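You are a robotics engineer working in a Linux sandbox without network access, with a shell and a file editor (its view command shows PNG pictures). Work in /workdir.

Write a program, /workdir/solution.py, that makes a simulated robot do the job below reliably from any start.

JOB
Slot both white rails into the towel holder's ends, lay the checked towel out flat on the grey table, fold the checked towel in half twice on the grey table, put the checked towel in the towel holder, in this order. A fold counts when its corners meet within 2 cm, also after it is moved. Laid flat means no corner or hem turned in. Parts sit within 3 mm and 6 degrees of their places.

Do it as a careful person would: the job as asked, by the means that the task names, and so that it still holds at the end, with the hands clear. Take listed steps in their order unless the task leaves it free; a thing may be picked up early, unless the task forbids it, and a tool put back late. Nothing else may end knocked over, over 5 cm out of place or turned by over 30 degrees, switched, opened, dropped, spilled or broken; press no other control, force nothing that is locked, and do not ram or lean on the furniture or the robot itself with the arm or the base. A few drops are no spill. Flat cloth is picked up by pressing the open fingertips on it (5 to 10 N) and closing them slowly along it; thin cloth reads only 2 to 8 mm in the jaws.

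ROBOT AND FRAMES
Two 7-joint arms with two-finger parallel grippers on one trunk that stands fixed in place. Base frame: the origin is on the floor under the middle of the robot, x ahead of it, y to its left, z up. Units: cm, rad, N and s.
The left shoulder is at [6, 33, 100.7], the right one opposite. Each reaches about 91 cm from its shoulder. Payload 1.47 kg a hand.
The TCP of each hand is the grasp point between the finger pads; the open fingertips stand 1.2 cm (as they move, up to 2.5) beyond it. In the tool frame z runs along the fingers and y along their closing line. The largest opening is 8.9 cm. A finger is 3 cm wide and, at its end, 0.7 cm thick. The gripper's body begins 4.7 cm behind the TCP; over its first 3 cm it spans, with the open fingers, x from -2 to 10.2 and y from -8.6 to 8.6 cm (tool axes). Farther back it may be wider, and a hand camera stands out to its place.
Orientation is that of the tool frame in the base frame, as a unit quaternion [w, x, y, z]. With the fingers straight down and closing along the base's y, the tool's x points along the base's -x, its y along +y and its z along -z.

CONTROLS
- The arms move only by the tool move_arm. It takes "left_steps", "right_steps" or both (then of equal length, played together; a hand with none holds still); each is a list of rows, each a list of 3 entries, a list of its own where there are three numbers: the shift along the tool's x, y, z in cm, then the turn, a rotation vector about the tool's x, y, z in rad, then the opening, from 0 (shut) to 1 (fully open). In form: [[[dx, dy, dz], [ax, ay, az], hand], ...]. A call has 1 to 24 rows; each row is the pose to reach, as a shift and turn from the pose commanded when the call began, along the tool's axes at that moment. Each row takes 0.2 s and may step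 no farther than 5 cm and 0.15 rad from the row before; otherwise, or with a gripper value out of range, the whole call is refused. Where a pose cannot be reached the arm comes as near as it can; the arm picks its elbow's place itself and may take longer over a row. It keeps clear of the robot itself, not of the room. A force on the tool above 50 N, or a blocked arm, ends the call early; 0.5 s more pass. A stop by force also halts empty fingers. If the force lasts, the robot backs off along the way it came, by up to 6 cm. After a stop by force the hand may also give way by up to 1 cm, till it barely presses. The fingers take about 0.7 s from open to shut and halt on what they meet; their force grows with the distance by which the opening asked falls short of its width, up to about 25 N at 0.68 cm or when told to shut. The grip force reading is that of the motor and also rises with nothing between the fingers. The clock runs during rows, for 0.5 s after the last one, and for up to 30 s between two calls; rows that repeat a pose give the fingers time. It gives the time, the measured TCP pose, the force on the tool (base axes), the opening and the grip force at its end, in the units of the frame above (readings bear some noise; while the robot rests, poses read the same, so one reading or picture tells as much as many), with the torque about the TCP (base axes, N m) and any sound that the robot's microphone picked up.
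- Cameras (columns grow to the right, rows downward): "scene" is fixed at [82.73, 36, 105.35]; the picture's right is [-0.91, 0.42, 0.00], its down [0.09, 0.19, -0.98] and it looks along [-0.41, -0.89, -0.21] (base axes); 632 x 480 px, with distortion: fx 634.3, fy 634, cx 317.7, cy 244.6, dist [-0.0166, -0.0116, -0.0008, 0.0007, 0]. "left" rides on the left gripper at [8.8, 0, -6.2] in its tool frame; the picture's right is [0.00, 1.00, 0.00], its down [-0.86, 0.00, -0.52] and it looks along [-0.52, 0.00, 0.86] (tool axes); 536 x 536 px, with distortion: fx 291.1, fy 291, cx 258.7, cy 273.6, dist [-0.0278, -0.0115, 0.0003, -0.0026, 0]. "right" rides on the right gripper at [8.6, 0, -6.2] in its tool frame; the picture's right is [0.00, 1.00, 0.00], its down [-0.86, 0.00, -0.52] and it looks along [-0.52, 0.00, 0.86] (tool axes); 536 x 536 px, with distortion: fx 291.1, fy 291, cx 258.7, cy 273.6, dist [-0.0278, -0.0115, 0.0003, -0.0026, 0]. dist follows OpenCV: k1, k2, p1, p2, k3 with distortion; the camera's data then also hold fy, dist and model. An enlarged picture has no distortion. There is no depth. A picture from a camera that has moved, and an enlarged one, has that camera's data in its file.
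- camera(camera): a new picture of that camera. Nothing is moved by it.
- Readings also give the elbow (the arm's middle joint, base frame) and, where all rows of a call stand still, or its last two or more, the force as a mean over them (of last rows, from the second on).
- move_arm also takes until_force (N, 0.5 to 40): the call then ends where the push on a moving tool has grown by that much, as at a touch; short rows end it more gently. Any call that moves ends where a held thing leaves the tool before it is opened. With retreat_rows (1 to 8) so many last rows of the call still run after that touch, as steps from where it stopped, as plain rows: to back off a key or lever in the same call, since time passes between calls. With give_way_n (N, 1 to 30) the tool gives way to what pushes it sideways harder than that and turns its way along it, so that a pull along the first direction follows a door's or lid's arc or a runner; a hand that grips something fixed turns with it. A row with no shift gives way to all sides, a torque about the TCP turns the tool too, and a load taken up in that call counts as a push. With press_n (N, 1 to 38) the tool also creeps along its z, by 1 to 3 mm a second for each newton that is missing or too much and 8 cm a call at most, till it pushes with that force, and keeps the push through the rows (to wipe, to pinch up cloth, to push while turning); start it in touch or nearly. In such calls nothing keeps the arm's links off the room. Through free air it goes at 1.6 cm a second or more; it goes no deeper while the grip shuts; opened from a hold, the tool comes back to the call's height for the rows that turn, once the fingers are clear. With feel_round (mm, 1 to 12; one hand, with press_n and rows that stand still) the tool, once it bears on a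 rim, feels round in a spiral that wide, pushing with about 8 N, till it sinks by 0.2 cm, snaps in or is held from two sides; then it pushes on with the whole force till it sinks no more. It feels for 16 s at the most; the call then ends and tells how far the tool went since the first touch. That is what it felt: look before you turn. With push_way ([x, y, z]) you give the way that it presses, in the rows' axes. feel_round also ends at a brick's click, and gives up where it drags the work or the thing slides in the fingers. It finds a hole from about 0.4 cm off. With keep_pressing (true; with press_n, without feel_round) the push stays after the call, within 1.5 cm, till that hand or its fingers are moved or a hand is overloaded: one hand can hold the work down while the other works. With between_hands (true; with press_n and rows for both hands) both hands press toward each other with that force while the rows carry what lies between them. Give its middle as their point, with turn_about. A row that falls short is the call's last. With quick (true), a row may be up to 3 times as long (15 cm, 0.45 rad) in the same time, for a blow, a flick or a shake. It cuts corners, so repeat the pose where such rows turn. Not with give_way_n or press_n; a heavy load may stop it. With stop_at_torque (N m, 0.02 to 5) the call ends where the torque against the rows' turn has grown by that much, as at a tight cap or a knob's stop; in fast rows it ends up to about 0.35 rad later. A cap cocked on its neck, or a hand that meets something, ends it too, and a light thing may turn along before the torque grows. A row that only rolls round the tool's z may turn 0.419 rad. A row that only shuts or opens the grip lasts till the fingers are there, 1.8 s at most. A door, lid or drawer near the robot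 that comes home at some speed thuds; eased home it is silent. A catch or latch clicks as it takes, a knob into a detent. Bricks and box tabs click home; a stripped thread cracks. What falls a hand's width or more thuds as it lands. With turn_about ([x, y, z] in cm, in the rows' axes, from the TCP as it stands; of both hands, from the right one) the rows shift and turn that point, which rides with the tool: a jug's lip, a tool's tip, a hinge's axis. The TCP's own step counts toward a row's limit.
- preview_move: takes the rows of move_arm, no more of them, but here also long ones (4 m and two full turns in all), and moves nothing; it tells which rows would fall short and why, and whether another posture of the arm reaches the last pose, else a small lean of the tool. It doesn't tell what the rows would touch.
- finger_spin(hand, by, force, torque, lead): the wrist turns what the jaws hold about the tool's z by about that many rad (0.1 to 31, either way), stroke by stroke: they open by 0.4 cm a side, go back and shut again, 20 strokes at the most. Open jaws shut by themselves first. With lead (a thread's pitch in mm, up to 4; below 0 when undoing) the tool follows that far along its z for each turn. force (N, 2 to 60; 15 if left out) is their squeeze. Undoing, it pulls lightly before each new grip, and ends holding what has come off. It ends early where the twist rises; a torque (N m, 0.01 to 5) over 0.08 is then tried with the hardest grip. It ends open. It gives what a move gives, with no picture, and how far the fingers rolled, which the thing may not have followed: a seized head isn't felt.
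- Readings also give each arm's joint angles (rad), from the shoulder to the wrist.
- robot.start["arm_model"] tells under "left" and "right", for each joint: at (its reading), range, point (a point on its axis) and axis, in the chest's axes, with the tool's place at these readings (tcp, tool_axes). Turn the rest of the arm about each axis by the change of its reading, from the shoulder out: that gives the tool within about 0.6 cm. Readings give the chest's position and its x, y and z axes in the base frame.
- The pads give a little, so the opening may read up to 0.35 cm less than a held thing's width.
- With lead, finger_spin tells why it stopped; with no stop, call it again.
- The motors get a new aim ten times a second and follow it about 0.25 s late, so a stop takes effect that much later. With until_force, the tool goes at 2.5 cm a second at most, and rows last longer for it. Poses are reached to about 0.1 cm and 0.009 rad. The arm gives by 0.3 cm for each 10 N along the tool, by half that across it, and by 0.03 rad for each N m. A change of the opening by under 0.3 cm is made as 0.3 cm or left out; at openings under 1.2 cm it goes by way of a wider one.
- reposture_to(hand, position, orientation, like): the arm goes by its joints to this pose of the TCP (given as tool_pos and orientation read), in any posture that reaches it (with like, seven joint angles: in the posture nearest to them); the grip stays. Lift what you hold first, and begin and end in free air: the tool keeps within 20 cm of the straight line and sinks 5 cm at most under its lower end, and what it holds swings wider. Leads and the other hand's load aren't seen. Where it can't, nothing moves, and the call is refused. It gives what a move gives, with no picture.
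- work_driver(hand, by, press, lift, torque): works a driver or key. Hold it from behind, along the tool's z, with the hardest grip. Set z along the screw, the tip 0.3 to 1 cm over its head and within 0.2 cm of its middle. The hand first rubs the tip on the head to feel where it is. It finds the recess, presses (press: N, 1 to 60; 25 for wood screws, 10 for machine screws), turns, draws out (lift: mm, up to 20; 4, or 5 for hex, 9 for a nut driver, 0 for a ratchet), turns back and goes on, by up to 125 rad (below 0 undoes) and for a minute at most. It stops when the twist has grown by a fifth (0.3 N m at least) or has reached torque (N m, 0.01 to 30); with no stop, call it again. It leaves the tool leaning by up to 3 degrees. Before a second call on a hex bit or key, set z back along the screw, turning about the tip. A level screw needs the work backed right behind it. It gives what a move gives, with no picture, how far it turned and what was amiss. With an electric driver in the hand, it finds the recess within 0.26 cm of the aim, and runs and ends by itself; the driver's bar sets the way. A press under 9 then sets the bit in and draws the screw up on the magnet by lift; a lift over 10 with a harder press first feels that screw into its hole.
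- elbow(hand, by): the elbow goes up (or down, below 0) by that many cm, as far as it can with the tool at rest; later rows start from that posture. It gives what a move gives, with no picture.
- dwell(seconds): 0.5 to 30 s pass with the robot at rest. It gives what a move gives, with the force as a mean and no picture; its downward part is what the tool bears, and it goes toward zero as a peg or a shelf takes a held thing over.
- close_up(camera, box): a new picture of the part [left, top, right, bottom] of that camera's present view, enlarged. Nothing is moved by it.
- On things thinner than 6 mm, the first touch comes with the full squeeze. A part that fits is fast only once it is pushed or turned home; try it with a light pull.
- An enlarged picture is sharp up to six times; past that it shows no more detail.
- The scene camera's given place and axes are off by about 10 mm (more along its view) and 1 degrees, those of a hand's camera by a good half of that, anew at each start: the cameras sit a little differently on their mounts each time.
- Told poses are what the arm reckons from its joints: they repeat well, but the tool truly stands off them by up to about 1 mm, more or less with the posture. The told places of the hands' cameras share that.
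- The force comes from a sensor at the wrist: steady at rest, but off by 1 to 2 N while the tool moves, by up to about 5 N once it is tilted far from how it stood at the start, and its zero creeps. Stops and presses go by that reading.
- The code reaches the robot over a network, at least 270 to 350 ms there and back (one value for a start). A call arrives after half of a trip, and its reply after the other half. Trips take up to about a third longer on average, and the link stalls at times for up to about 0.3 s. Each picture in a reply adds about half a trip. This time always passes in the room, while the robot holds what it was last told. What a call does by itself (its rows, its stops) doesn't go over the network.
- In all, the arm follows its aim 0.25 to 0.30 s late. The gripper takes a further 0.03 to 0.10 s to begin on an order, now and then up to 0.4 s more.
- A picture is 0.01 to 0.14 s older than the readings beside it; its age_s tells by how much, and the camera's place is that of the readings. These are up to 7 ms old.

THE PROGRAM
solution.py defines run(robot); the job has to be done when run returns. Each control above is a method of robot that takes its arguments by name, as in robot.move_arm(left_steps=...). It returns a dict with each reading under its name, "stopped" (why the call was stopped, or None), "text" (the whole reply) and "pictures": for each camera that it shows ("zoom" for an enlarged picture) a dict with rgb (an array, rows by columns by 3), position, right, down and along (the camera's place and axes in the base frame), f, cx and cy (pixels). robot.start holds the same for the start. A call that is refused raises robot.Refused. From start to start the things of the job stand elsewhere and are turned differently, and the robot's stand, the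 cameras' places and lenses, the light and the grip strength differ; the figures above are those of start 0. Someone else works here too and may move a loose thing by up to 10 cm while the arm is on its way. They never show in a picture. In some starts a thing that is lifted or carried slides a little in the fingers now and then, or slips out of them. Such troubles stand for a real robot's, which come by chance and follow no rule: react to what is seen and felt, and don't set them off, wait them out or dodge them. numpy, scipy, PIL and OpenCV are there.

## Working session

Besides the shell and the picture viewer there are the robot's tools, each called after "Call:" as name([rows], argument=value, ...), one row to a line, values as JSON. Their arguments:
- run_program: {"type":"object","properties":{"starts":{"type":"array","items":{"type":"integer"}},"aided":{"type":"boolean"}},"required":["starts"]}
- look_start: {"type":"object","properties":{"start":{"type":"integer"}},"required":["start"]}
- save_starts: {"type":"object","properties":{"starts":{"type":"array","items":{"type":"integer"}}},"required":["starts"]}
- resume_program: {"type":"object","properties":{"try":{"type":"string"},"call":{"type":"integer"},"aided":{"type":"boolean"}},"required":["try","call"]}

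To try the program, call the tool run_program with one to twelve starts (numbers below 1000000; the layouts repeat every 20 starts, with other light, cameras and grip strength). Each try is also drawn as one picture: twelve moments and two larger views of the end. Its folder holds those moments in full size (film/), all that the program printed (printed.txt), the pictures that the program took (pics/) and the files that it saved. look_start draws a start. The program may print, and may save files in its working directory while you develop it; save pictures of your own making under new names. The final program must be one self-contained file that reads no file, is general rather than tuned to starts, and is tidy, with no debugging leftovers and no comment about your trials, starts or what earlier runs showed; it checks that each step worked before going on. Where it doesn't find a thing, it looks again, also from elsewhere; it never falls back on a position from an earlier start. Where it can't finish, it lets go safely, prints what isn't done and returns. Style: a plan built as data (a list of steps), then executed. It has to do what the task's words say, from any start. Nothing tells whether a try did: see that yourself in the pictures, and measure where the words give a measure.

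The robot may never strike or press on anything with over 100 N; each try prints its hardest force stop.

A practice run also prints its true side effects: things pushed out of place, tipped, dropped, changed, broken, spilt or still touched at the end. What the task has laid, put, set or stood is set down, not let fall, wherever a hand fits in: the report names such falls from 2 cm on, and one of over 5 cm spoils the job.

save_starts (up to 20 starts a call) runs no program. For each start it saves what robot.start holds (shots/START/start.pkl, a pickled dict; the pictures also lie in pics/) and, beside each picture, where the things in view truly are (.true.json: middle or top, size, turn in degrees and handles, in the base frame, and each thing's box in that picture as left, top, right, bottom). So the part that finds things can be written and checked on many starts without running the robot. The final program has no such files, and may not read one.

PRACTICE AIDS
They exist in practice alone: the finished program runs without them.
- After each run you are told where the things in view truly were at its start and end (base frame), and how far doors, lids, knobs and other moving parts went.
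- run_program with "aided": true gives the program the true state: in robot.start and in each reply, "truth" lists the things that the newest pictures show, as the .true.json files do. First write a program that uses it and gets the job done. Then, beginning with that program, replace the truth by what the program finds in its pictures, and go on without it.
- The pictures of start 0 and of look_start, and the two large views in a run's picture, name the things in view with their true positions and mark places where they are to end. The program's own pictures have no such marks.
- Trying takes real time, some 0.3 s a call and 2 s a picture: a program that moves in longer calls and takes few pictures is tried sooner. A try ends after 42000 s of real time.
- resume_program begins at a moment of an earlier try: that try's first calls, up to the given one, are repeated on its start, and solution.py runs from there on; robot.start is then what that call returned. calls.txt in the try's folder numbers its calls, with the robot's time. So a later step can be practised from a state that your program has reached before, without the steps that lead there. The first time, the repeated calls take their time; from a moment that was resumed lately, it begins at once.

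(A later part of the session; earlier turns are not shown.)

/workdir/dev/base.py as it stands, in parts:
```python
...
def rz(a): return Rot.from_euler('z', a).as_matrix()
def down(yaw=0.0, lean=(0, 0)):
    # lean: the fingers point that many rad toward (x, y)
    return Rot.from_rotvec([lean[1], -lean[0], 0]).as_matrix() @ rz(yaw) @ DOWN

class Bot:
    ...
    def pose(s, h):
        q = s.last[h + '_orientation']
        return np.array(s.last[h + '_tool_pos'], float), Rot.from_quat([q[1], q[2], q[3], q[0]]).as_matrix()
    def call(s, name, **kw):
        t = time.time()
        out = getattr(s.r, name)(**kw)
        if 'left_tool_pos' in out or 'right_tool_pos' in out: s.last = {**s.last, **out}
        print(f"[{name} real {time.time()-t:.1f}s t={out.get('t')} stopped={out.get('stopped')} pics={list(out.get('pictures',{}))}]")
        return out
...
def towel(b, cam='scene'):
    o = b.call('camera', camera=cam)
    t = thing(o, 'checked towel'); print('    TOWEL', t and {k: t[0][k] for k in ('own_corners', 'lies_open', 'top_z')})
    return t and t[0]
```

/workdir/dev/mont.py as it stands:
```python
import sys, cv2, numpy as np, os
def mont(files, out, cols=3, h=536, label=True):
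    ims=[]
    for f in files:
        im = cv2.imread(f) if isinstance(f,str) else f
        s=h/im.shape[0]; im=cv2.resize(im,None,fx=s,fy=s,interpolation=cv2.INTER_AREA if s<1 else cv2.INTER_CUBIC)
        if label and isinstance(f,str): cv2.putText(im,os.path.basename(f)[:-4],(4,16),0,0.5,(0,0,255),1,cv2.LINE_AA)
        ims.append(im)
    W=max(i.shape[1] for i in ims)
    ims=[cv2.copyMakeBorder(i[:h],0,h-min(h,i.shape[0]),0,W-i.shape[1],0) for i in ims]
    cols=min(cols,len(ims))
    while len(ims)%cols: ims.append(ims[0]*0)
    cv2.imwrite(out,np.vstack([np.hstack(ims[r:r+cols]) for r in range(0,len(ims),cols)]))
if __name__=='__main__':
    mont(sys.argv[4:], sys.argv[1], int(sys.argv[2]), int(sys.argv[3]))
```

View /workdir/tmp/m.png

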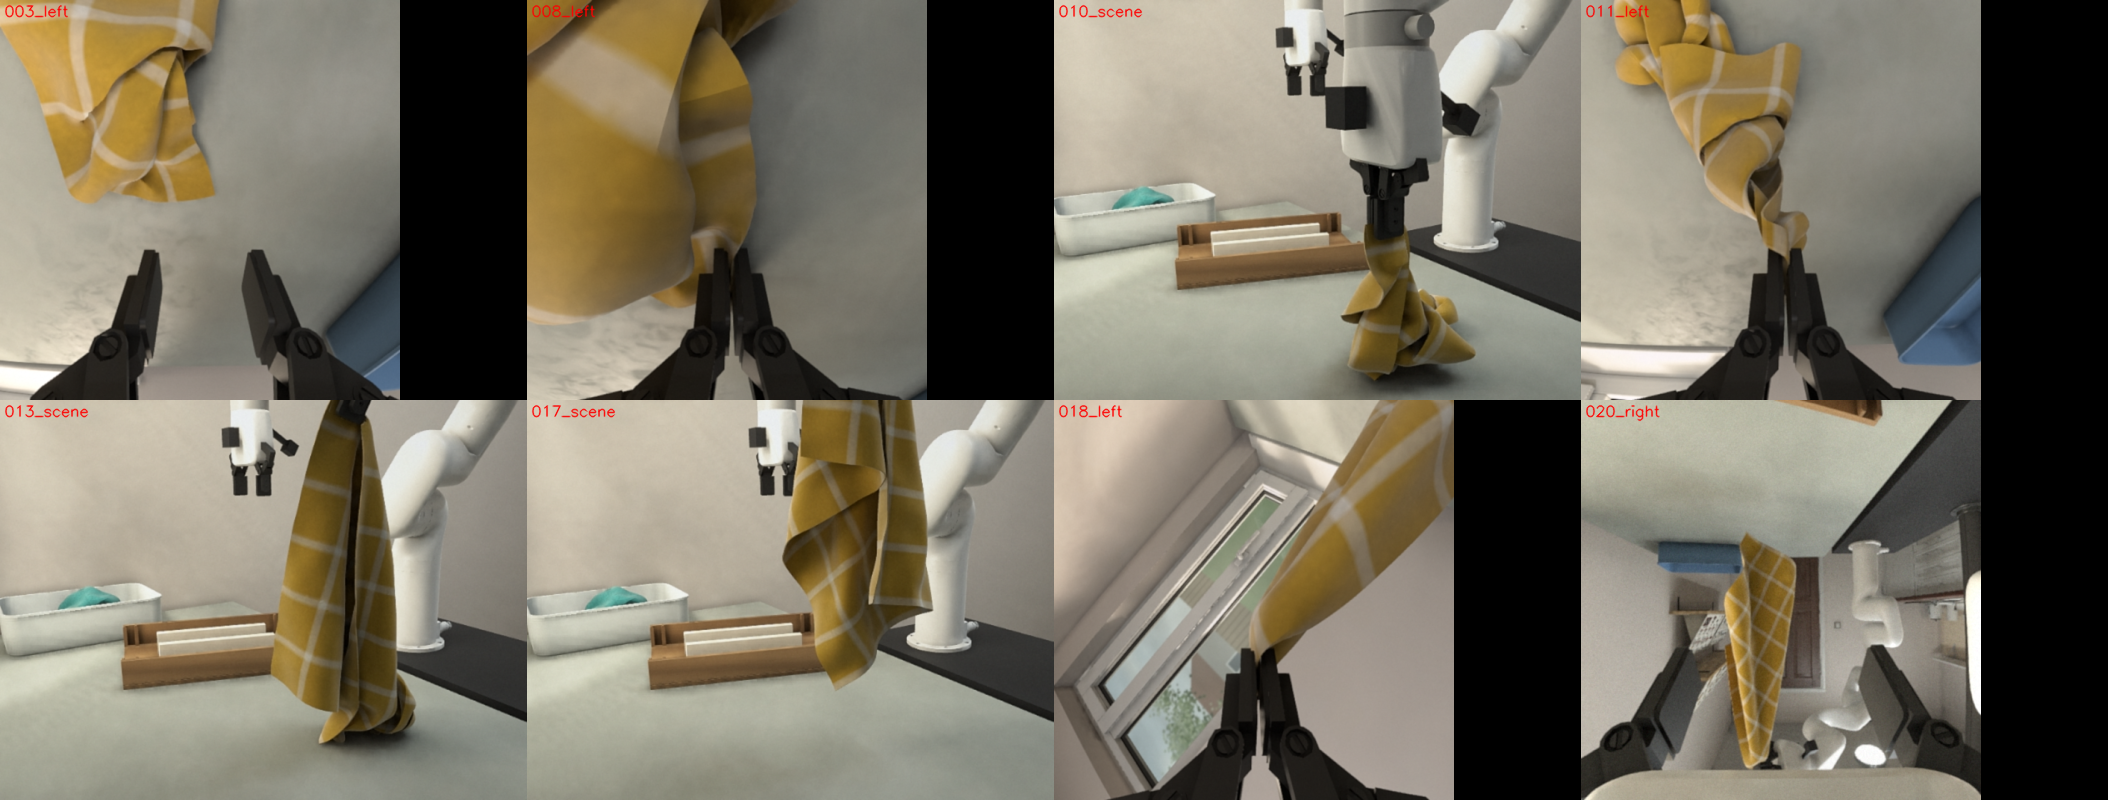

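```bash
cd /workdir
cat >> dev/base.py <<'EOF'
SH = {'left': np.array([6, 33, 100.7]), 'right': np.array([6, -33, 100.7])}
def wrist_dist(h, p, R):
    d = np.array(p) - 24.68 * R[:, 2] - SH[h]; a = d @ R[:, 2]
    return math.hypot(a, math.sqrt(max(d @ d - a * a, 0)) - 7.6)
def reach(h, p, yaw, extra=(0, 0), lim=62):
    u = (np.array(p) - SH[h])[:2]; u = u / np.linalg.norm(u)
    for a in np.arange(0, 1.8, 0.02):
        R = down(yaw, a * u + np.array(extra))
        if wrist_dist(h, p, R) < lim: break
    return R
def path(b, n, hold=0, kw={}, **f):
    # f[h](u) -> (p, R, g)
    us = [(i + 1) / n for i in range(n)] + [1.0] * hold
    for k in range(0, len(us), 24):
        rows = {}
        for h in f:
            pc, Rc = b.pose(h); rows[h + '_steps'] = []
            for u in us[k:k + 24]:
                p, R, g = f[h](u); g = b.grip[h] if g is None else g
                rows[h + '_steps'].append([(Rc.T @ (np.array(p) - pc)).tolist(), Rot.from_matrix(Rc.T @ R).as_rotvec().tolist(), float(g)])
            b.grip[h] = g
        out = b.call('move_arm', **rows, **kw)
        if out['stopped'] or not out['text'].startswith('t:'): print(out['text'].split('\nt: ')[0]); break
    for h in f: print('   ', h, b.last[h + '_tool_pos'], 'want', np.round(f[h](1)[0], 2), 'F', b.last[h + '_wrist_force'], 'w', b.last[h + '_gripper_width'])
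def state(b, h):
    p, R = b.pose(h); z = R[:, 2]; a = math.acos(min(1, -z[2])); lean = z[:2] / max(1e-9, np.linalg.norm(z[:2])) * a
    Y = down(0, lean).T @ R; yaw = -math.atan2(Y[1, 0], Y[0, 0])
    az = math.atan2(*(p - SH[h])[1::-1]); yaw = az + (yaw - az) % (2 * math.pi)
    return p, yaw, lean
def mv(b, step=3.5, hold=0, kw={}, **tg):
    # tg[h] = (p, yaw, g[, extra lean]); leans by itself for reach
    f = {}; n = 1
    for h, t in tg.items():
        p0, y0, l0 = state(b, h); p1 = np.array(t[0], float); y1 = y0 if t[1] is None else t[1]
        az = math.atan2(*(p1 - SH[h])[1::-1]); y1 = az + (y1 - az) % (2 * math.pi)
        z = reach(h, p1, y1, t[3] if len(t) > 3 else (0, 0))[:, 2]; l1 = z[:2] / max(1e-9, np.linalg.norm(z[:2])) * math.acos(min(1, -z[2]))
        f[h] = lambda u, h=h, p0=p0, p1=p1, y0=y0, y1=y1, l0=l0, l1=l1, g=t[2]: (p0 + u * (p1 - p0), reach(h, p0 + u * (p1 - p0), y0 + u * (y1 - y0), l0 + u * (l1 - l0), 63.5), g)
        m = max(1, math.ceil(np.linalg.norm(p1 - p0) / step))
        while True:
            Rs = [b.pose(h)[1]] + [f[h]((i + 1) / m)[1] for i in range(m)]
            if max(Rot.from_matrix(a.T @ c).magnitude() for a, c in zip(Rs, Rs[1:])) < 0.135 or m > 90: break
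            m += 1
        n = max(n, m)
    path(b, n, hold, kw, **f)
def pinch(b, g=0.45, f=7, look=True, **tg):
    mv(b, **{h: ([k[0], k[1], 86], yaw, g) for h, (k, yaw) in tg.items()})
    if look:
        for h in tg: b.call('camera', camera=h)
    mv(b, **{h: ([k[0], k[1], 76.6], yaw, g) for h, (k, yaw) in tg.items()})
    rows = [[[0, 0, 0], [0, 0, 0], float(x)] for x in [g] + list(np.linspace(g, 0, 6))[1:]]
    o = b.call('move_arm', **{h + '_steps': rows for h in tg}, press_n=f)
    for h in tg:
        b.grip[h] = 0
        print('   pinch', h, o[h + '_tool_pos'], o[h + '_wrist_force'], o[h + '_gripper_width'], o[h + '_finger_force'], o['text'].split('t: ')[0])
def corners(b, cam='scene'):
    return np.array(towel(b, cam)['own_corners'])
PI = math.pi
EOF
cat > dev/e3.py <<'EOF'
def run(robot):
    b = Bot(robot)
    mv(b, right=([40, -42, 105], PI / 2, 0.45), left=([42, -10, 130], None, 0))
    mv(b, left=([48, 18, 100], None, 0), step=2.5)
    mv(b, right=([42, -22, 100], PI / 2, 0.45))
    C = corners(b, 'right')
    d = C[2, :2] - C[0, :2]; d /= np.linalg.norm(d)
    pinch(b, right=(C[0, :2] + 2.5 * d, PI / 2))
    b.call('camera', camera='right')
    mv(b, right=([52, -28, 108], PI / 2, 0), left=([52, 18, 108], None, 0))
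    C = corners(b)
    mv(b, right=([52, -30, 108], PI / 2, 0), left=([52, 20, 108], None, 0), hold=4)
    C = corners(b)
    mv(b, right=([52, -30, 101], PI / 2, 0), left=([52, 20, 101], None, 0))
    mv(b, right=([36, -30, 86], PI / 2, 0), left=([36, 20, 86], None, 0), step=2)
    C = corners(b); b.call('camera', camera='right'); b.call('camera', camera='left')
EOF
cat dev/base.py dev/e3.py > solution.py; cat runs/005_start4/calls.txt | tail -3
```

```text
15 29.4 s camera
16 33.6 s move_arm
17 34.0 s camera
```

Call:
resume_program(try="005_start4", call=13, aided=true)

```text
start 4: the program ran to its end; ended at 59 s after 18 calls; force stops 0; side effects: glass towel is still touched; picture: runs/006_start4/film.png
truly, at the start (base frame, cm): towel holder middle [43.1, -46.6, 76.5], turned 74.0 degrees; white rail middle [42.1, -50.1, 76.9], turned 164.0 degrees; white rail middle [44.1, -43.1, 76.9], turned 164.0 degrees; checked towel middle [46.0, -5.1, 76.3], its own corners [[36.2, -6.8, 74.1], [42.9, -14.6, 74.9], [59.2, 3.3, 74.1], [40.2, -8.6, 78.7]], 18% lying open; grey table top [58.5, -18.0, 74.0], turned 90.0 degrees; towel holder top [43.1, -46.6, 74.8], turned 74.0 degrees; teal t-shirt middle [60.6, -76.8, 77.6], its own corners (two of the hem, then the upper outer ends) [[62.0, -85.0, 74.6], [60.2, -78.1, 74.5], [71.0, -72.1, 74.5], [53.2, -82.5, 74.5]], the middle of its top edge [63.1, -69.0, 75.0], 19% lying open
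truly, at the end (base frame, cm): towel holder middle [43.1, -46.6, 76.5], turned 74.0 degrees; white rail middle [42.1, -50.1, 76.9], turned 164.0 degrees; white rail middle [44.1, -43.1, 76.9], turned 164.0 degrees; checked towel middle [38.4, -3.9, 77.6], its own corners [[36.0, -32.3, 83.6], [49.7, -12.4, 74.1], [38.1, 20.1, 83.5], [54.1, 4.8, 74.1]], 41% lying open; grey table top [58.5, -18.0, 74.0], turned 90.0 degrees; laundry tub middle [74.1, 36.3, 78.2], turned -102.0 degrees
6] w 0.24
[move_arm real 14.4s t=36.3 stopped=None pics=[]]
    left [48.01, 18.09, 100.01] want [ 48.  18. 100.] F [-0.1, 0.2, -0.4] w 0.24
[move_arm real 6.7s t=38.4 stopped=None pics=[]]
    right [41.97, -21.95, 99.99] want [ 42. -22. 100.] F [0.2, 0.0, 0.0] w 3.96
[camera real 1.8s t=None stopped=None pics=['right']]
    TOWEL {'own_corners': [[38.6, -9.9, 74.1], [46.8, 2.4, 75.6], [50.1, 18.1, 97.5], [52.2, 10.0, 74.1]], 'lies_open': 0.21, 'top_z': 99.2}
[move_arm real 6.9s t=41.0 stopped=None pics=[]]
    right [39.56, -7.61, 86.02] want [39.55 -7.59 86.  ] F [0.2, -0.1, 0.0] w 3.96
[camera real 1.8s t=None stopped=None pics=['right']]
[move_arm real 5.8s t=42.9 stopped=None pics=[]]
    right [39.54, -7.64, 76.63] want [39.55 -7.59 76.6 ] F [0.3, 0.3, 0.4] w 3.96
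[move_arm real 11.1s t=46.0 stopped=None pics=[]]
   pinch right [39.68, -7.55, 76.65] [0.4, 0.0, 6.5] 0.24 27.9 
[camera real 2.2s t=None stopped=None pics=['right']]
[move_arm real 12.6s t=49.8 stopped=None pics=[]]
    right [52.14, -28.02, 107.67] want [ 52. -28. 108.] F [0.0, 0.6, -0.3] w 0.24
    left [52.05, 18.03, 108.0] want [ 52.  18. 108.] F [0.0, -0.3, -0.5] w 0.24
[camera real 2.2s t=None stopped=None pics=['scene']]
    TOWEL {'own_corners': [[52.1, -30.3, 105.3], [51.0, -12.8, 79.0], [54.1, 18.1, 105.4], [54.8, 1.6, 80.3]], 'lies_open': 0.19, 'top_z': 107.1}
[move_arm real 6.9s t=52.1 stopped=None pics=[]]
    right [51.96, -29.95, 107.94] want [ 52. -30. 108.] F [0.3, 0.6, -0.2] w 0.24
    left [51.94, 19.99, 107.97] want [ 52.  20. 108.] F [0.0, -0.5, -0.4] w 0.24
[camera real 1.9s t=None stopped=None pics=['scene']]
    TOWEL {'own_corners': [[51.9, -32.2, 105.6], [50.0, -12.7, 80.4], [54.1, 20.1, 105.4], [53.5, 4.6, 79.6]], 'lies_open': 0.16, 'top_z': 107.1}
[move_arm real 4.7s t=53.9 stopped=None pics=[]]
    right [52.01, -29.97, 101.01] want [ 52. -30. 101.] F [0.0, 0.7, -0.1] w 0.24
    left [51.98, 19.96, 101.06] want [ 52.  20. 101.] F [-0.3, -0.4, -0.1] w 0.24
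[move_arm real 10.8s t=57.2 stopped=None pics=[]]
    right [36.02, -30.08, 85.97] want [ 36. -30.  86.] F [0.1, 0.7, -0.4] w 0.24
    left [35.94, 20.04, 86.05] want [36. 20. 86.] F [-0.1, -0.6, -0.1] w 0.24
[camera real 2.0s t=None stopped=None pics=['scene']]
    TOWEL {'own_corners': [[36.0, -32.3, 83.6], [49.7, -12.4, 74.1], [38.1, 20.1, 83.5], [54.1, 4.8, 74.1]], 'lies_open': 0.41, 'top_z': 85.2}
[camera real 2.9s t=None stopped=None pics=['right']]
[camera real 2.7s t=None stopped=None pics=['left']]
```

```bash
cd /workdir; python3 dev/mont.py tmp/m.png 4 380 $(ls runs/006_start4/pics/*.png | tail -8)
```

```text
(no output)
```

View /workdir/tmp/m.png

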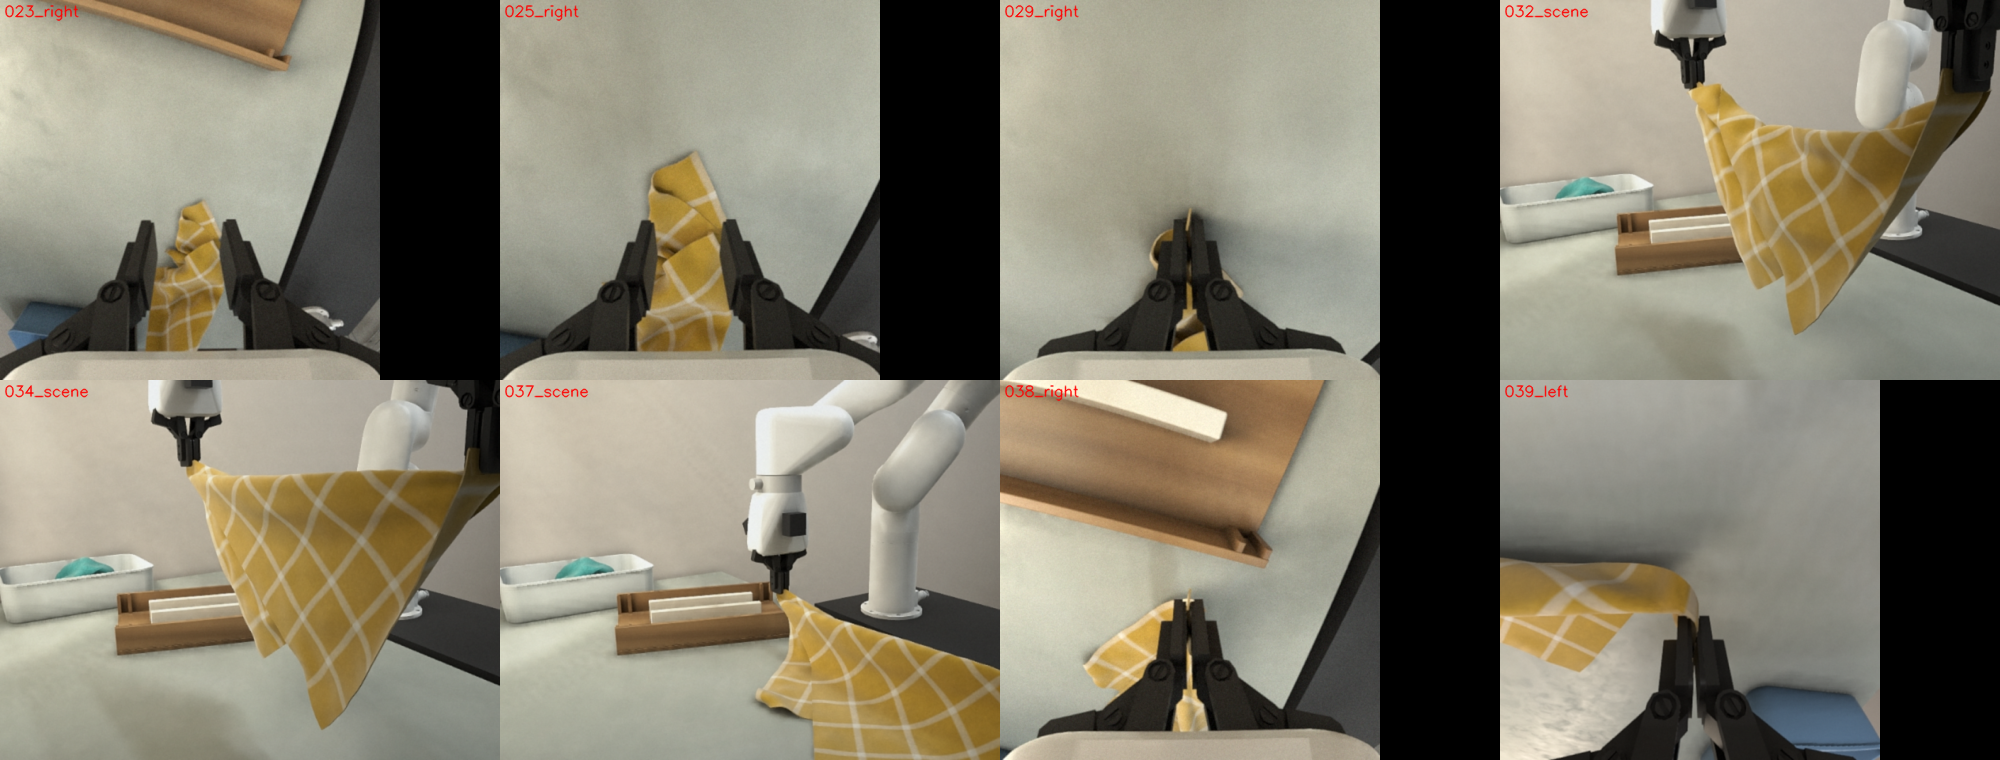

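```bash
cd /workdir && cat >> dev/base.py <<'EOF'
def overhead(b, h, c, height=45, yaw=None):
    # camera straight over c, view centred
    yaw = (PI / 2 if h == 'right' else -PI / 2) if yaw is None else yaw
    tx = rz(yaw) @ [-1, 0, 0]
    R = down(yaw, 0.27 * tx[:2])
    p = np.array([c[0], c[1], 74 + height]) - R @ [8.7, 0, -6.2]
    mv(b, step=4.5, **{h: (p, yaw, 1.0, 0.27 * tx[:2])})
    return corners(b, h)
EOF
cat > dev/e4.py <<'EOF'
def run(robot):
    b = Bot(robot)
    mv(b, right=([33, -16, 79], None, 0))
    mv(b, right=([33, -16, 79], None, 0.5), hold=2)
    mv(b, right=([33, -18, 92], None, 0.5))
    mv(b, right=([50, -3, 95], None, 0.5))
    C = corners(b, 'right')
    d = np.array([-1.0, 0.0])
    pinch(b, right=(C[3, :2] + 2.5 * d, PI / 2))
    mv(b, right=([50, -6, 100], PI / 2, 0), left=([50, 16, 100], -PI / 2 + 2 * PI if 0 else None, 0))
    mv(b, right=([56, -15, 126], PI / 2, 0), left=([56, 9, 126], None, 0))
    C = corners(b)
    mv(b, right=([68, -16.3, 124], PI / 2, 0), left=([68, 10.3, 124], None, 0), hold=5)
    C = corners(b)
    mv(b, right=([68, -16.3, 120], PI / 2, 0), left=([68, 10.3, 120], None, 0))
    mv(b, right=([27, -16.3, 79], PI / 2, 0), left=([27, 10.3, 79], None, 0), step=2.5)
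    C = corners(b); b.call('camera', camera='right'); b.call('camera', camera='left')
    mv(b, right=([25, -16.3, 77.2], PI / 2, 0), left=([25, 10.3, 77.2], None, 0), step=1)
    mv(b, right=([25, -16.3, 77.2], PI / 2, 0.5), left=([25, 10.3, 77.2], None, 0.5), hold=3)
    mv(b, right=([25, -16.3, 90], PI / 2, 0.5), left=([25, 10.3, 90], None, 0.5))
    mv(b, left=([30, 30, 105], None, 0.5))
    overhead(b, 'right', [47, -3])
EOF
cat dev/base.py dev/e4.py > solution.py; cat runs/006_start4/calls.txt | tail -3
```

```text
29 57.5 s camera
30 58.0 s camera
31 58.5 s camera
```

Call:
resume_program(try="006_start4", call=28, aided=true)

```text
start 4: the program ran to its end; ended at 102 s after 25 calls; force stops 0; side effects: none; picture: runs/007_start4/film.png
truly, at the start (base frame, cm): towel holder middle [43.1, -46.6, 76.5], turned 74.0 degrees; white rail middle [42.1, -50.1, 76.9], turned 164.0 degrees; white rail middle [44.1, -43.1, 76.9], turned 164.0 degrees; checked towel middle [46.0, -5.1, 76.3], its own corners [[36.2, -6.8, 74.1], [42.9, -14.6, 74.9], [59.2, 3.3, 74.1], [40.2, -8.6, 78.7]], 18% lying open; grey table top [58.5, -18.0, 74.0], turned 90.0 degrees; towel holder top [43.1, -46.6, 74.8], turned 74.0 degrees; teal t-shirt middle [60.6, -76.8, 77.6], its own corners (two of the hem, then the upper outer ends) [[62.0, -85.0, 74.6], [60.2, -78.1, 74.5], [71.0, -72.1, 74.5], [53.2, -82.5, 74.5]], the middle of its top edge [63.1, -69.0, 75.0], 19% lying open
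truly, at the end (base frame, cm): towel holder middle [43.1, -46.6, 76.5], turned 74.0 degrees; white rail middle [42.1, -50.1, 76.9], turned 164.0 degrees; white rail middle [44.1, -43.1, 76.9], turned 164.0 degrees; checked towel middle [41.6, -3.0, 74.2], its own corners [[66.1, -17.7, 74.4], [61.9, 15.2, 74.1], [26.9, 12.0, 74.1], [27.7, -17.4, 74.2]], 85% lying open; grey table top [58.5, -18.0, 74.0], turned 90.0 degrees
ant [ 56.   9. 126.] F [-0.5, -0.6, -0.3] w 0.24
[camera real 2.0s t=None stopped=None pics=['scene']]
    TOWEL {'own_corners': [[56.8, -19.9, 80.8], [52.9, 11.8, 82.7], [58.8, 8.7, 124.1], [57.4, -14.8, 122.9]], 'lies_open': 0.13, 'top_z': 125.8}
[move_arm real 9.7s t=81.0 stopped=None pics=[]]
    right [68.07, -16.22, 124.01] want [ 68.  -16.3 124. ] F [-0.4, 0.4, -0.7] w 0.24
    left [68.03, 10.26, 124.05] want [ 68.   10.3 124. ] F [-0.5, -1.0, 0.0] w 0.24
[camera real 1.6s t=None stopped=None pics=['scene']]
    TOWEL {'own_corners': [[72.4, -20.1, 79.0], [67.2, 11.8, 80.4], [71.1, 10.0, 122.8], [70.2, -16.0, 121.6]], 'lies_open': 0.12, 'top_z': 124.4}
[move_arm real 5.3s t=82.8 stopped=None pics=[]]
    right [67.99, -16.34, 120.04] want [ 68.  -16.3 120. ] F [-0.3, 0.7, -0.9] w 0.24
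    left [68.0, 10.3, 120.04] want [ 68.   10.3 120. ] F [-0.2, -1.6, -0.1] w 0.24
[move_arm real 21.0s t=88.8 stopped=None pics=[]]
    right [26.96, -16.36, 79.04] want [ 27.  -16.3  79. ] F [0.0, 3.3, -0.4] w 0.24
    left [26.96, 10.2, 79.0] want [27.  10.3 79. ] F [0.0, -3.4, 0.0] w 0.24
[camera real 1.9s t=None stopped=None pics=['scene']]
    TOWEL {'own_corners': [[66.9, -18.7, 74.4], [63.5, 14.3, 74.1], [29.1, 10.3, 76.5], [27.6, -16.5, 75.7]], 'lies_open': 0.84, 'top_z': 78.1}
[camera real 2.4s t=None stopped=None pics=['right']]
[camera real 2.3s t=None stopped=None pics=['left']]
[move_arm real 8.2s t=92.3 stopped=None pics=[]]
    right [24.98, -16.25, 77.16] want [ 25.  -16.3  77.2] F [0.1, 3.2, 0.2] w 0.24
    left [25.06, 10.25, 77.28] want [25.  10.3 77.2] F [0.4, -3.1, 0.9] w 0.24
[move_arm real 5.0s t=94.0 stopped=None pics=[]]
    right [25.04, -16.33, 77.21] want [ 25.  -16.3  77.2] F [0.1, 0.4, -0.3] w 4.48
    left [24.92, 10.43, 77.1] want [25.  10.3 77.2] F [0.1, 0.1, -0.1] w 4.44
[move_arm real 2.7s t=95.7 stopped=None pics=[]]
    right [24.97, -16.29, 90.0] want [ 25.  -16.3  90. ] F [0.1, 0.4, -0.7] w 4.48
    left [24.97, 10.31, 90.02] want [25.  10.3 90. ] F [0.3, 0.0, 0.1] w 4.44
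[move_arm real 1.6s t=98.3 stopped=None pics=[]]
    left [29.91, 30.01, 105.11] want [ 30.  30. 105.] F [-0.1, -0.2, -0.2] w 4.44
[move_arm real 1.5s t=101.1 stopped=None pics=[]]
    right [47.03, 3.82, 110.54] want [ 47.     3.73 110.7 ] F [0.3, 0.3, -0.5] w 8.88
[camera real 0.9s t=None stopped=None pics=['right']]
    TOWEL {'own_corners': [[66.1, -17.7, 74.4], [61.9, 15.2, 74.1], [26.9, 12.0, 74.1], [27.7, -17.4, 74.2]], 'lies_open': 0.85, 'top_z': 76.5}
```

```bash
cd /workdir; python3 dev/mont.py tmp/m.png 4 380 $(ls runs/007_start4/pics/*.png | tail -8)
```

```text
(no output)
```

View /workdir/tmp/m.png

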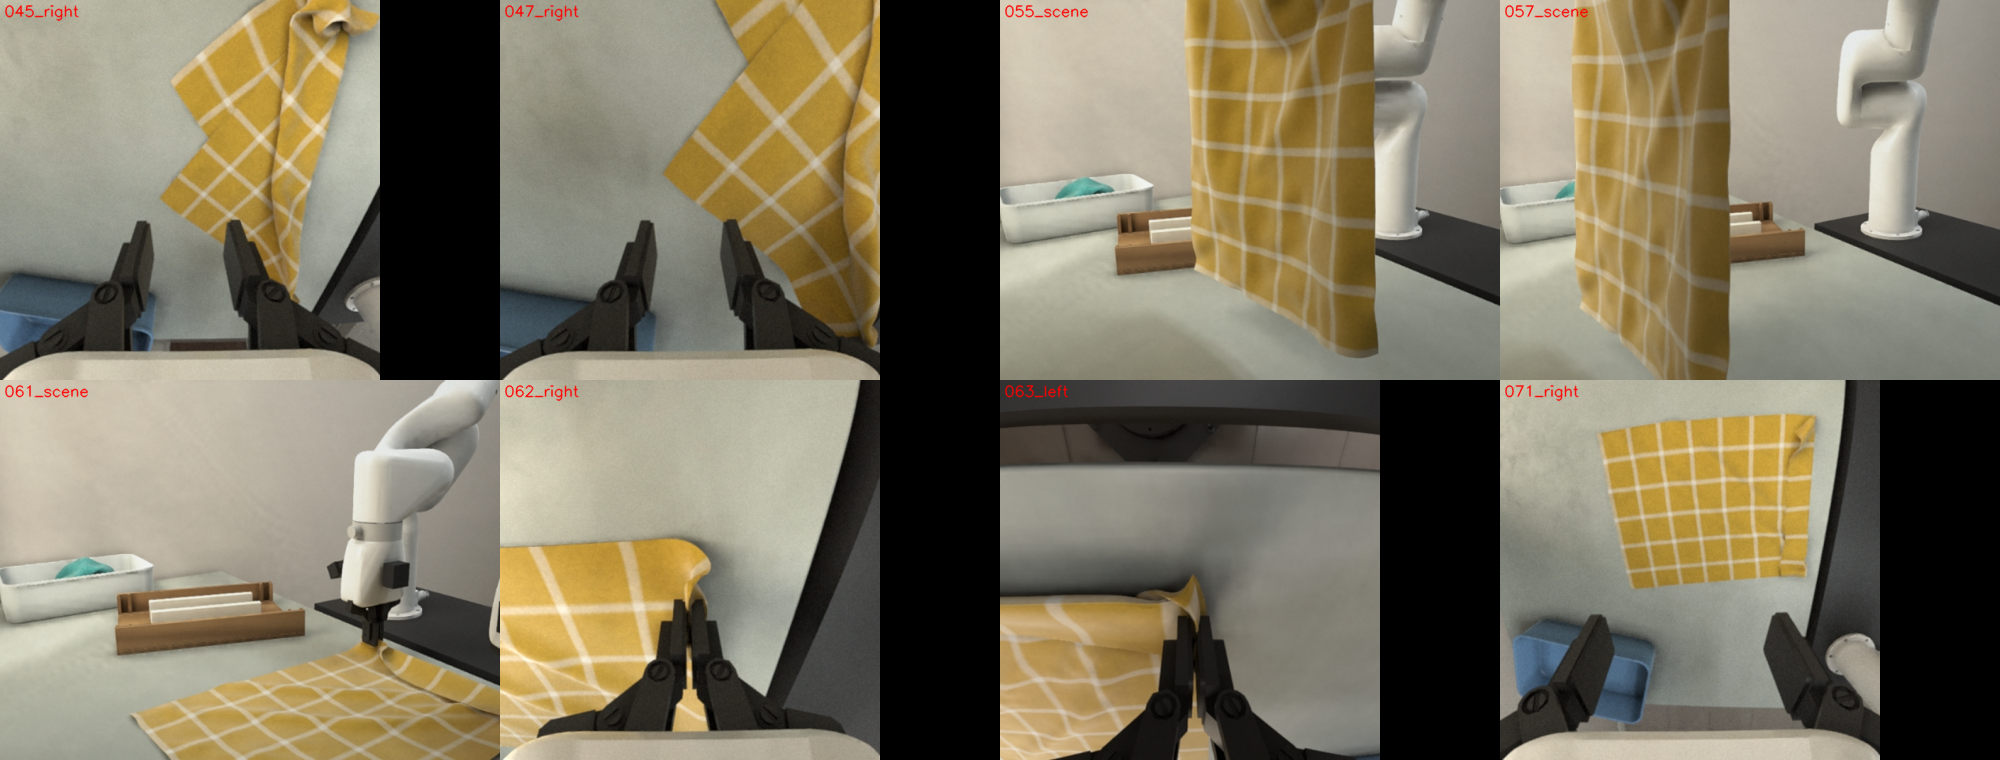

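```bash
cd /workdir
cat >> dev/base.py <<'EOF'
def nrm(v): return np.array(v, float) / np.linalg.norm(v)
def pinch2(b, w=3.5, f=7, n=8, **tg):
    # tg[h] = (centre xy, yaw, shift xy while closing)
    g = w / 8.89
    mv(b, **{h: ([t[0][0], t[0][1], 84], t[1], g) for h, t in tg.items()})
    mv(b, **{h: ([t[0][0], t[0][1], 76.6], t[1], g) for h, t in tg.items()})
    rows = {}
    for h, t in tg.items():
        R = b.pose(h)[1]; s = R.T @ [t[2][0], t[2][1], 0]
        rows[h + '_steps'] = [[(s * u).tolist(), [0, 0, 0], float(g * (1 - u))] for u in [0] + list(np.linspace(0, 1, n + 1)[1:]) + [1]]
    o = b.call('move_arm', **rows, press_n=f)
    for h in tg:
        b.grip[h] = 0
        print('   pinch', h, o[h + '_tool_pos'], o[h + '_wrist_force'], o[h + '_gripper_width'], o[h + '_finger_force'], o['text'].split('t: ')[0])
def yaw_closing(d, near):
    # yaw whose closing line is d, nearest to near
    y = math.atan2(d[1], d[0]) - PI / 2
    return y + PI * round((near - y) / PI)
EOF
cat > dev/e5.py <<'EOF'
def run(robot):
    b = Bot(robot)
    C = corners(b, 'right')[:, :2]
    e = nrm(C[1] - C[0]); n = np.array([-e[1], e[0]])
    y = yaw_closing(e, PI)
    mv(b, right=([55, -20, 95], y, 0.4), left=([52, 18, 95], y, 0.4))
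    pinch2(b, right=(C[0] + 2.3 * e + 1.2 * n, y, 1.75 * e), left=(C[1] - 2.3 * e + 1.2 * n, y, -1.75 * e))
    b.call('camera', camera='right'); b.call('camera', camera='left')
    d = np.linalg.norm(b.pose('left')[0] - b.pose('right')[0]) / 2
    def both(x, z, g=0, dd=0, **k): mv(b, right=([x, -3 - d - dd, z], PI, g), left=([x, -3 + d + dd, z], PI, g), **k)
    both(55, 100); both(50, 123); both(70, 123, hold=3)
    corners(b)
    both(70, 119); both(30, 79, step=2.5); both(27, 77.2, step=1)
    corners(b); b.call('camera', camera='right')
    both(27, 77.2, 0.4, 1.75, step=0.4)
    both(27, 90, 0.4, 1.75)
    mv(b, left=([30, 30, 105], None, 0.4))
    C = overhead(b, 'right', [47, -3])[:, :2]
    # first fold, far corners to near corners
    e = nrm(C[2] - C[3]); n = np.array([-e[1], e[0]])
    y = yaw_closing(e, PI)
    mv(b, right=([55, -20, 95], y, 0.4), left=([52, 18, 95], y, 0.4))
    pinch2(b, right=(C[3] + 2.3 * e + 1.2 * n, y, 1.75 * e), left=(C[2] - 2.3 * e + 1.2 * n, y, -1.75 * e))
    e2 = nrm(C[1] - C[0]); n2 = np.array([e2[1], -e2[0]])
    f = {}
    for h, q in (('right', C[0] + 4.05 * e2 + 1.2 * n2), ('left', C[1] - 4.05 * e2 + 1.2 * n2)):
        p0 = b.pose(h)[0]; p1 = np.array([q[0], q[1], 77.4])
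        def F(u, p0=p0, p1=p1, h=h):
            p = p0 + (p1 - p0) * (1 - math.cos(PI * u)) / 2 + [0, 0, 15 * math.sin(PI * u)]
            return p, reach(h, p, y), 0
        f[h] = F
    path(b, 24, **f)
    corners(b); b.call('camera', camera='right')
    mv(b, step=0.4, right=(f['right'](1)[0] - 1.75 * np.append(e2, 0), y, 0.4), left=(f['left'](1)[0] + 1.75 * np.append(e2, 0), y, 0.4))
    mv(b, **{h: (b.pose(h)[0] + [0, 0, 12], y, 0.4) for h in f})
    mv(b, left=([30, 30, 105], None, 0.4))
    C = overhead(b, 'right', [38, -3], 35)[:, :2]
EOF
cat dev/base.py dev/e5.py > solution.py; cat runs/007_start4/calls.txt | tail -2
```

```text
52 101.1 s move_arm
53 101.4 s camera
```

Call:
resume_program(try="007_start4", call=53, aided=true)

```text
start 4: the program ran to its end; ended at 186 s after 37 calls; force stops 0; side effects: none; picture: runs/008_start4/film.png
truly, at the start (base frame, cm): towel holder middle [43.1, -46.6, 76.5], turned 74.0 degrees; white rail middle [42.1, -50.1, 76.9], turned 164.0 degrees; white rail middle [44.1, -43.1, 76.9], turned 164.0 degrees; checked towel middle [46.0, -5.1, 76.3], its own corners [[36.2, -6.8, 74.1], [42.9, -14.6, 74.9], [59.2, 3.3, 74.1], [40.2, -8.6, 78.7]], 18% lying open; grey table top [58.5, -18.0, 74.0], turned 90.0 degrees; towel holder top [43.1, -46.6, 74.8], turned 74.0 degrees; teal t-shirt middle [60.6, -76.8, 77.6], its own corners (two of the hem, then the upper outer ends) [[62.0, -85.0, 74.6], [60.2, -78.1, 74.5], [71.0, -72.1, 74.5], [53.2, -82.5, 74.5]], the middle of its top edge [63.1, -69.0, 75.0], 19% lying open
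truly, at the end (base frame, cm): towel holder middle [43.1, -46.6, 76.5], turned 74.0 degrees; white rail middle [42.1, -50.1, 76.9], turned 164.0 degrees; white rail middle [44.1, -43.1, 76.9], turned 164.0 degrees; checked towel middle [43.0, -1.7, 74.2], its own corners [[30.8, -19.0, 74.3], [27.8, 11.6, 74.3], [63.7, 17.4, 74.1], [66.9, -15.2, 74.1]], 88% lying open; grey table top [58.5, -18.0, 74.0], turned 90.0 degrees
the held thing left the tool; the commanded pose is now the measured one pics=[]]
t: 155.5
left_tool_pos: [60.63, 13.01, 83.23]
left_orientation: [0.0, 0.999, 0.047, -0.002]
left_wrist_force: [0.1, 0.2, -0.4]
left_torque: [-0.03, 0.02, 0.01]
left_gripper_width: 0.0
left_finger_force: 0.0
left_joint angles: [0.251, 0.525, 0.117, 1.73, -0.073, 0.894, 0.492]
left_elbow: [24.49, 27.61, 123.4]
right_tool_pos: [62.98, -11.59, 83.15]
right_orientation: [-0.001, 0.999, 0.05, -0.003]
right_wrist_force: [0.2, 0.3, -0.5]
right_torque: [-0.03, 0.03, 0.0]
right_gripper_width: 0.0
right_finger_force: 0.9
right_joint angles: [-2.251, -0.74, 2.445, 1.56, 0.532, 1.044, -0.054]
right_elbow: [22.91, -17.5, 119.6]
left joints allow a turn about the tool's z of: [4.014, -3.142]
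right joints allow a turn about the tool's z of: [3.316, -3.142]
chest position: [0.01, -0.01, 100.7]
chest axes: [[1.0, 0.0, 0.0], [0.0, 1.0, 0.0], [0.0, 0.0, 1.0]]
stopped in row 4 (right hand): the held thing left the tool; the commanded pose is now the measured one
    right [62.98, -11.59, 83.15] want [ 30.66 -14.36  77.4 ] F [0.2, 0.3, -0.5] w 0.0
    left [60.63, 13.01, 83.23] want [28.83  7.66 77.4 ] F [0.1, 0.2, -0.4] w 0.0
[camera real 0.9s t=None stopped=None pics=['scene']]
    TOWEL {'own_corners': [[30.9, -19.1, 74.3], [27.8, 11.6, 74.3], [63.7, 17.4, 74.1], [66.9, -15.2, 74.1]], 'lies_open': 0.88, 'top_z': 75.9}
[camera real 0.8s t=None stopped=None pics=['right']]
[move_arm real 3.1s t=162.1 stopped=None pics=[]]
[move_arm real 2.8s t=167.8 stopped=None pics=[]]
[move_arm real 3.1s t=173.5 stopped=None pics=[]]
[move_arm real 3.0s t=176.6 stopped=None pics=[]]
    right [30.87, -16.11, 77.43] want [ 30.81 -16.11  77.4 ] F [0.2, 0.3, -0.2] w 3.6
    left [28.79, 9.42, 77.47] want [28.69  9.41 77.4 ] F [0.1, 0.1, 0.1] w 3.6
[move_arm real 2.6s t=178.2 stopped=None pics=[]]
    right [30.92, -16.12, 89.49] want [ 30.87 -16.11  89.43] F [-0.1, 0.5, -0.5] w 3.6
    left [28.67, 9.37, 89.49] want [28.79  9.42 89.47] F [0.1, -0.2, 0.2] w 3.6
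[move_arm real 1.5s t=180.7 stopped=None pics=[]]
    left [30.16, 30.01, 104.95] want [ 30.  30. 105.] F [0.2, 0.1, 0.1] w 3.6
[move_arm real 2.2s t=185.0 stopped=None pics=[]]
    right [37.94, 3.7, 100.72] want [ 38.     3.73 100.7 ] F [0.2, 0.2, -0.5] w 8.88
[camera real 0.7s t=None stopped=None pics=['right']]
    TOWEL {'own_corners': [[30.8, -19.0, 74.3], [27.8, 11.6, 74.3], [63.7, 17.4, 74.1], [66.9, -15.2, 74.1]], 'lies_open': 0.88, 'top_z': 75.9}
```

```bash
cd /workdir; grep -E "pinch|TOWEL|stopped in" runs/008_start4/printed.txt | cut -c1-220; python3 dev/mont.py tmp/m.png 4 380 $(ls runs/008_start4/pics/*.png | tail -10 | head -8)
```

```text
    TOWEL {'own_corners': [[66.1, -17.7, 74.4], [61.9, 15.2, 74.1], [26.9, 12.0, 74.1], [27.7, -17.4, 74.2]], 'lies_open': 0.85, 'top_z': 76.5}
   pinch right [64.49, -13.88, 76.58] [0.6, -1.3, 7.0] 0.16 28.0 
   pinch left [61.39, 11.1, 76.63] [0.3, 1.4, 7.0] 0.2 28.1 
    TOWEL {'own_corners': [[74.0, -16.2, 119.1], [71.9, 10.5, 119.8], [64.1, 15.5, 79.4], [68.0, -15.2, 76.7]], 'lies_open': 0.15, 'top_z': 121.8}
    TOWEL {'own_corners': [[30.3, -16.9, 74.2], [27.6, 11.2, 74.7], [63.5, 17.5, 74.1], [66.6, -15.3, 74.1]], 'lies_open': 0.87, 'top_z': 76.4}
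    TOWEL {'own_corners': [[29.8, -18.5, 74.3], [27.3, 11.6, 74.3], [63.5, 17.5, 74.1], [66.6, -15.3, 74.1]], 'lies_open': 0.88, 'top_z': 75.9}
   pinch right [65.3, -11.56, 76.67] [0.3, -1.7, 7.4] 0.88 28.4 
   pinch left [62.76, 13.44, 76.6] [0.0, 1.4, 6.7] 0.0 1.3 
[move_arm real 4.9s t=155.5 stopped=stopped in row 4 (right hand): the held thing left the tool; the commanded pose is now the measured one pics=[]]
stopped in row 4 (right hand): the held thing left the tool; the commanded pose is now the measured one
    TOWEL {'own_corners': [[30.9, -19.1, 74.3], [27.8, 11.6, 74.3], [63.7, 17.4, 74.1], [66.9, -15.2, 74.1]], 'lies_open': 0.88, 'top_z': 75.9}
    TOWEL {'own_corners': [[30.8, -19.0, 74.3], [27.8, 11.6, 74.3], [63.7, 17.4, 74.1], [66.9, -15.2, 74.1]], 'lies_open': 0.88, 'top_z': 75.9}
```

View /workdir/tmp/m.png

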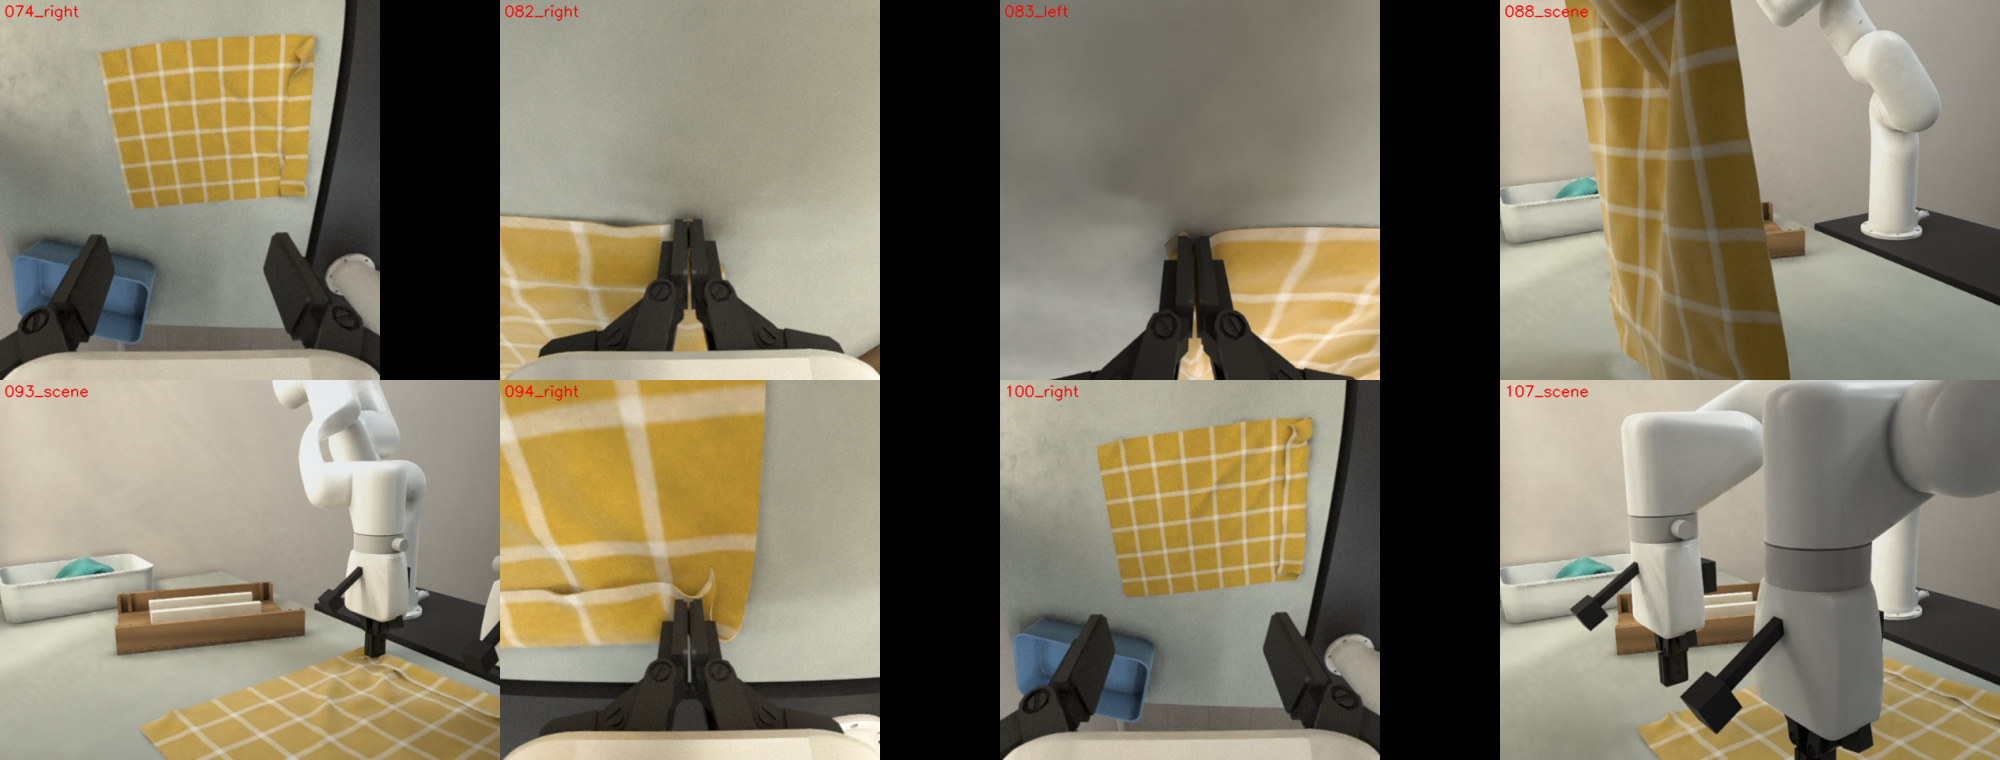

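```bash
cd /workdir
cat >> dev/base.py <<'EOF'
def jaws(b, h): b.call('close_up', camera=h, box=[140, 220, 380, 460])
def fold_path(b, ends, yaws, height, n=24, lean=(0, 0)):
    f = {}
    for h, p1 in ends.items():
        p0 = b.pose(h)[0]; p1 = np.array(p1, float)
        def F(u, p0=p0, p1=p1, h=h):
            p = p0 + (p1 - p0) * (1 - math.cos(PI * u)) / 2 + [0, 0, height * math.sin(PI * u)]
            return p, reach(h, p, yaws[h], u * np.array(lean)), 0
        f[h] = F
    path(b, n, **f)
EOF
cat > dev/e6.py <<'EOF'
def run(robot):
    b = Bot(robot)
    C = corners(b, 'right')[:, :2]
    e = nrm(C[2] - C[3]); n = np.array([-e[1], e[0]])
    Y = dict(right=yaw_closing(n, PI / 2), left=yaw_closing(n, 1.5 * PI))
    mv(b, right=([55, -20, 95], Y['right'], 0.5), left=([52, 18, 95], Y['left'], 0.5))
    pinch2(b, w=4.5, right=(C[3] + 1.5 * e + 1.2 * n, Y['right'], 0 * n), left=(C[2] - 1.5 * e + 0.0 * n, Y['left'], 0 * n))
    corners(b); jaws(b, 'right'); jaws(b, 'left')
    P = {h: b.pose(h)[0] for h in Y}
    fold_path(b, {h: P[h] + np.append(n * 33, 1.2) for h in Y}, Y, 14)
    corners(b); jaws(b, 'right'); jaws(b, 'left')
    mv(b, hold=2, **{h: (b.pose(h)[0], Y[h], 0.3) for h in Y})
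    corners(b); jaws(b, 'right'); jaws(b, 'left')
    mv(b, step=1, **{h: (b.pose(h)[0] + np.append(n * 4, 0), Y[h], 0.3) for h in Y})
    corners(b); jaws(b, 'right'); jaws(b, 'left')
    mv(b, **{h: (b.pose(h)[0] + [0, 0, 12], Y[h], 0.4) for h in Y})
    mv(b, left=([30, 30, 105], None, 0.4))
    C = overhead(b, 'right', [38, -3], 35)[:, :2]
EOF
cat dev/base.py dev/e6.py > solution.py; cat runs/008_start4/calls.txt | tail -2
```

```text
89 185.0 s move_arm
90 185.3 s camera
```

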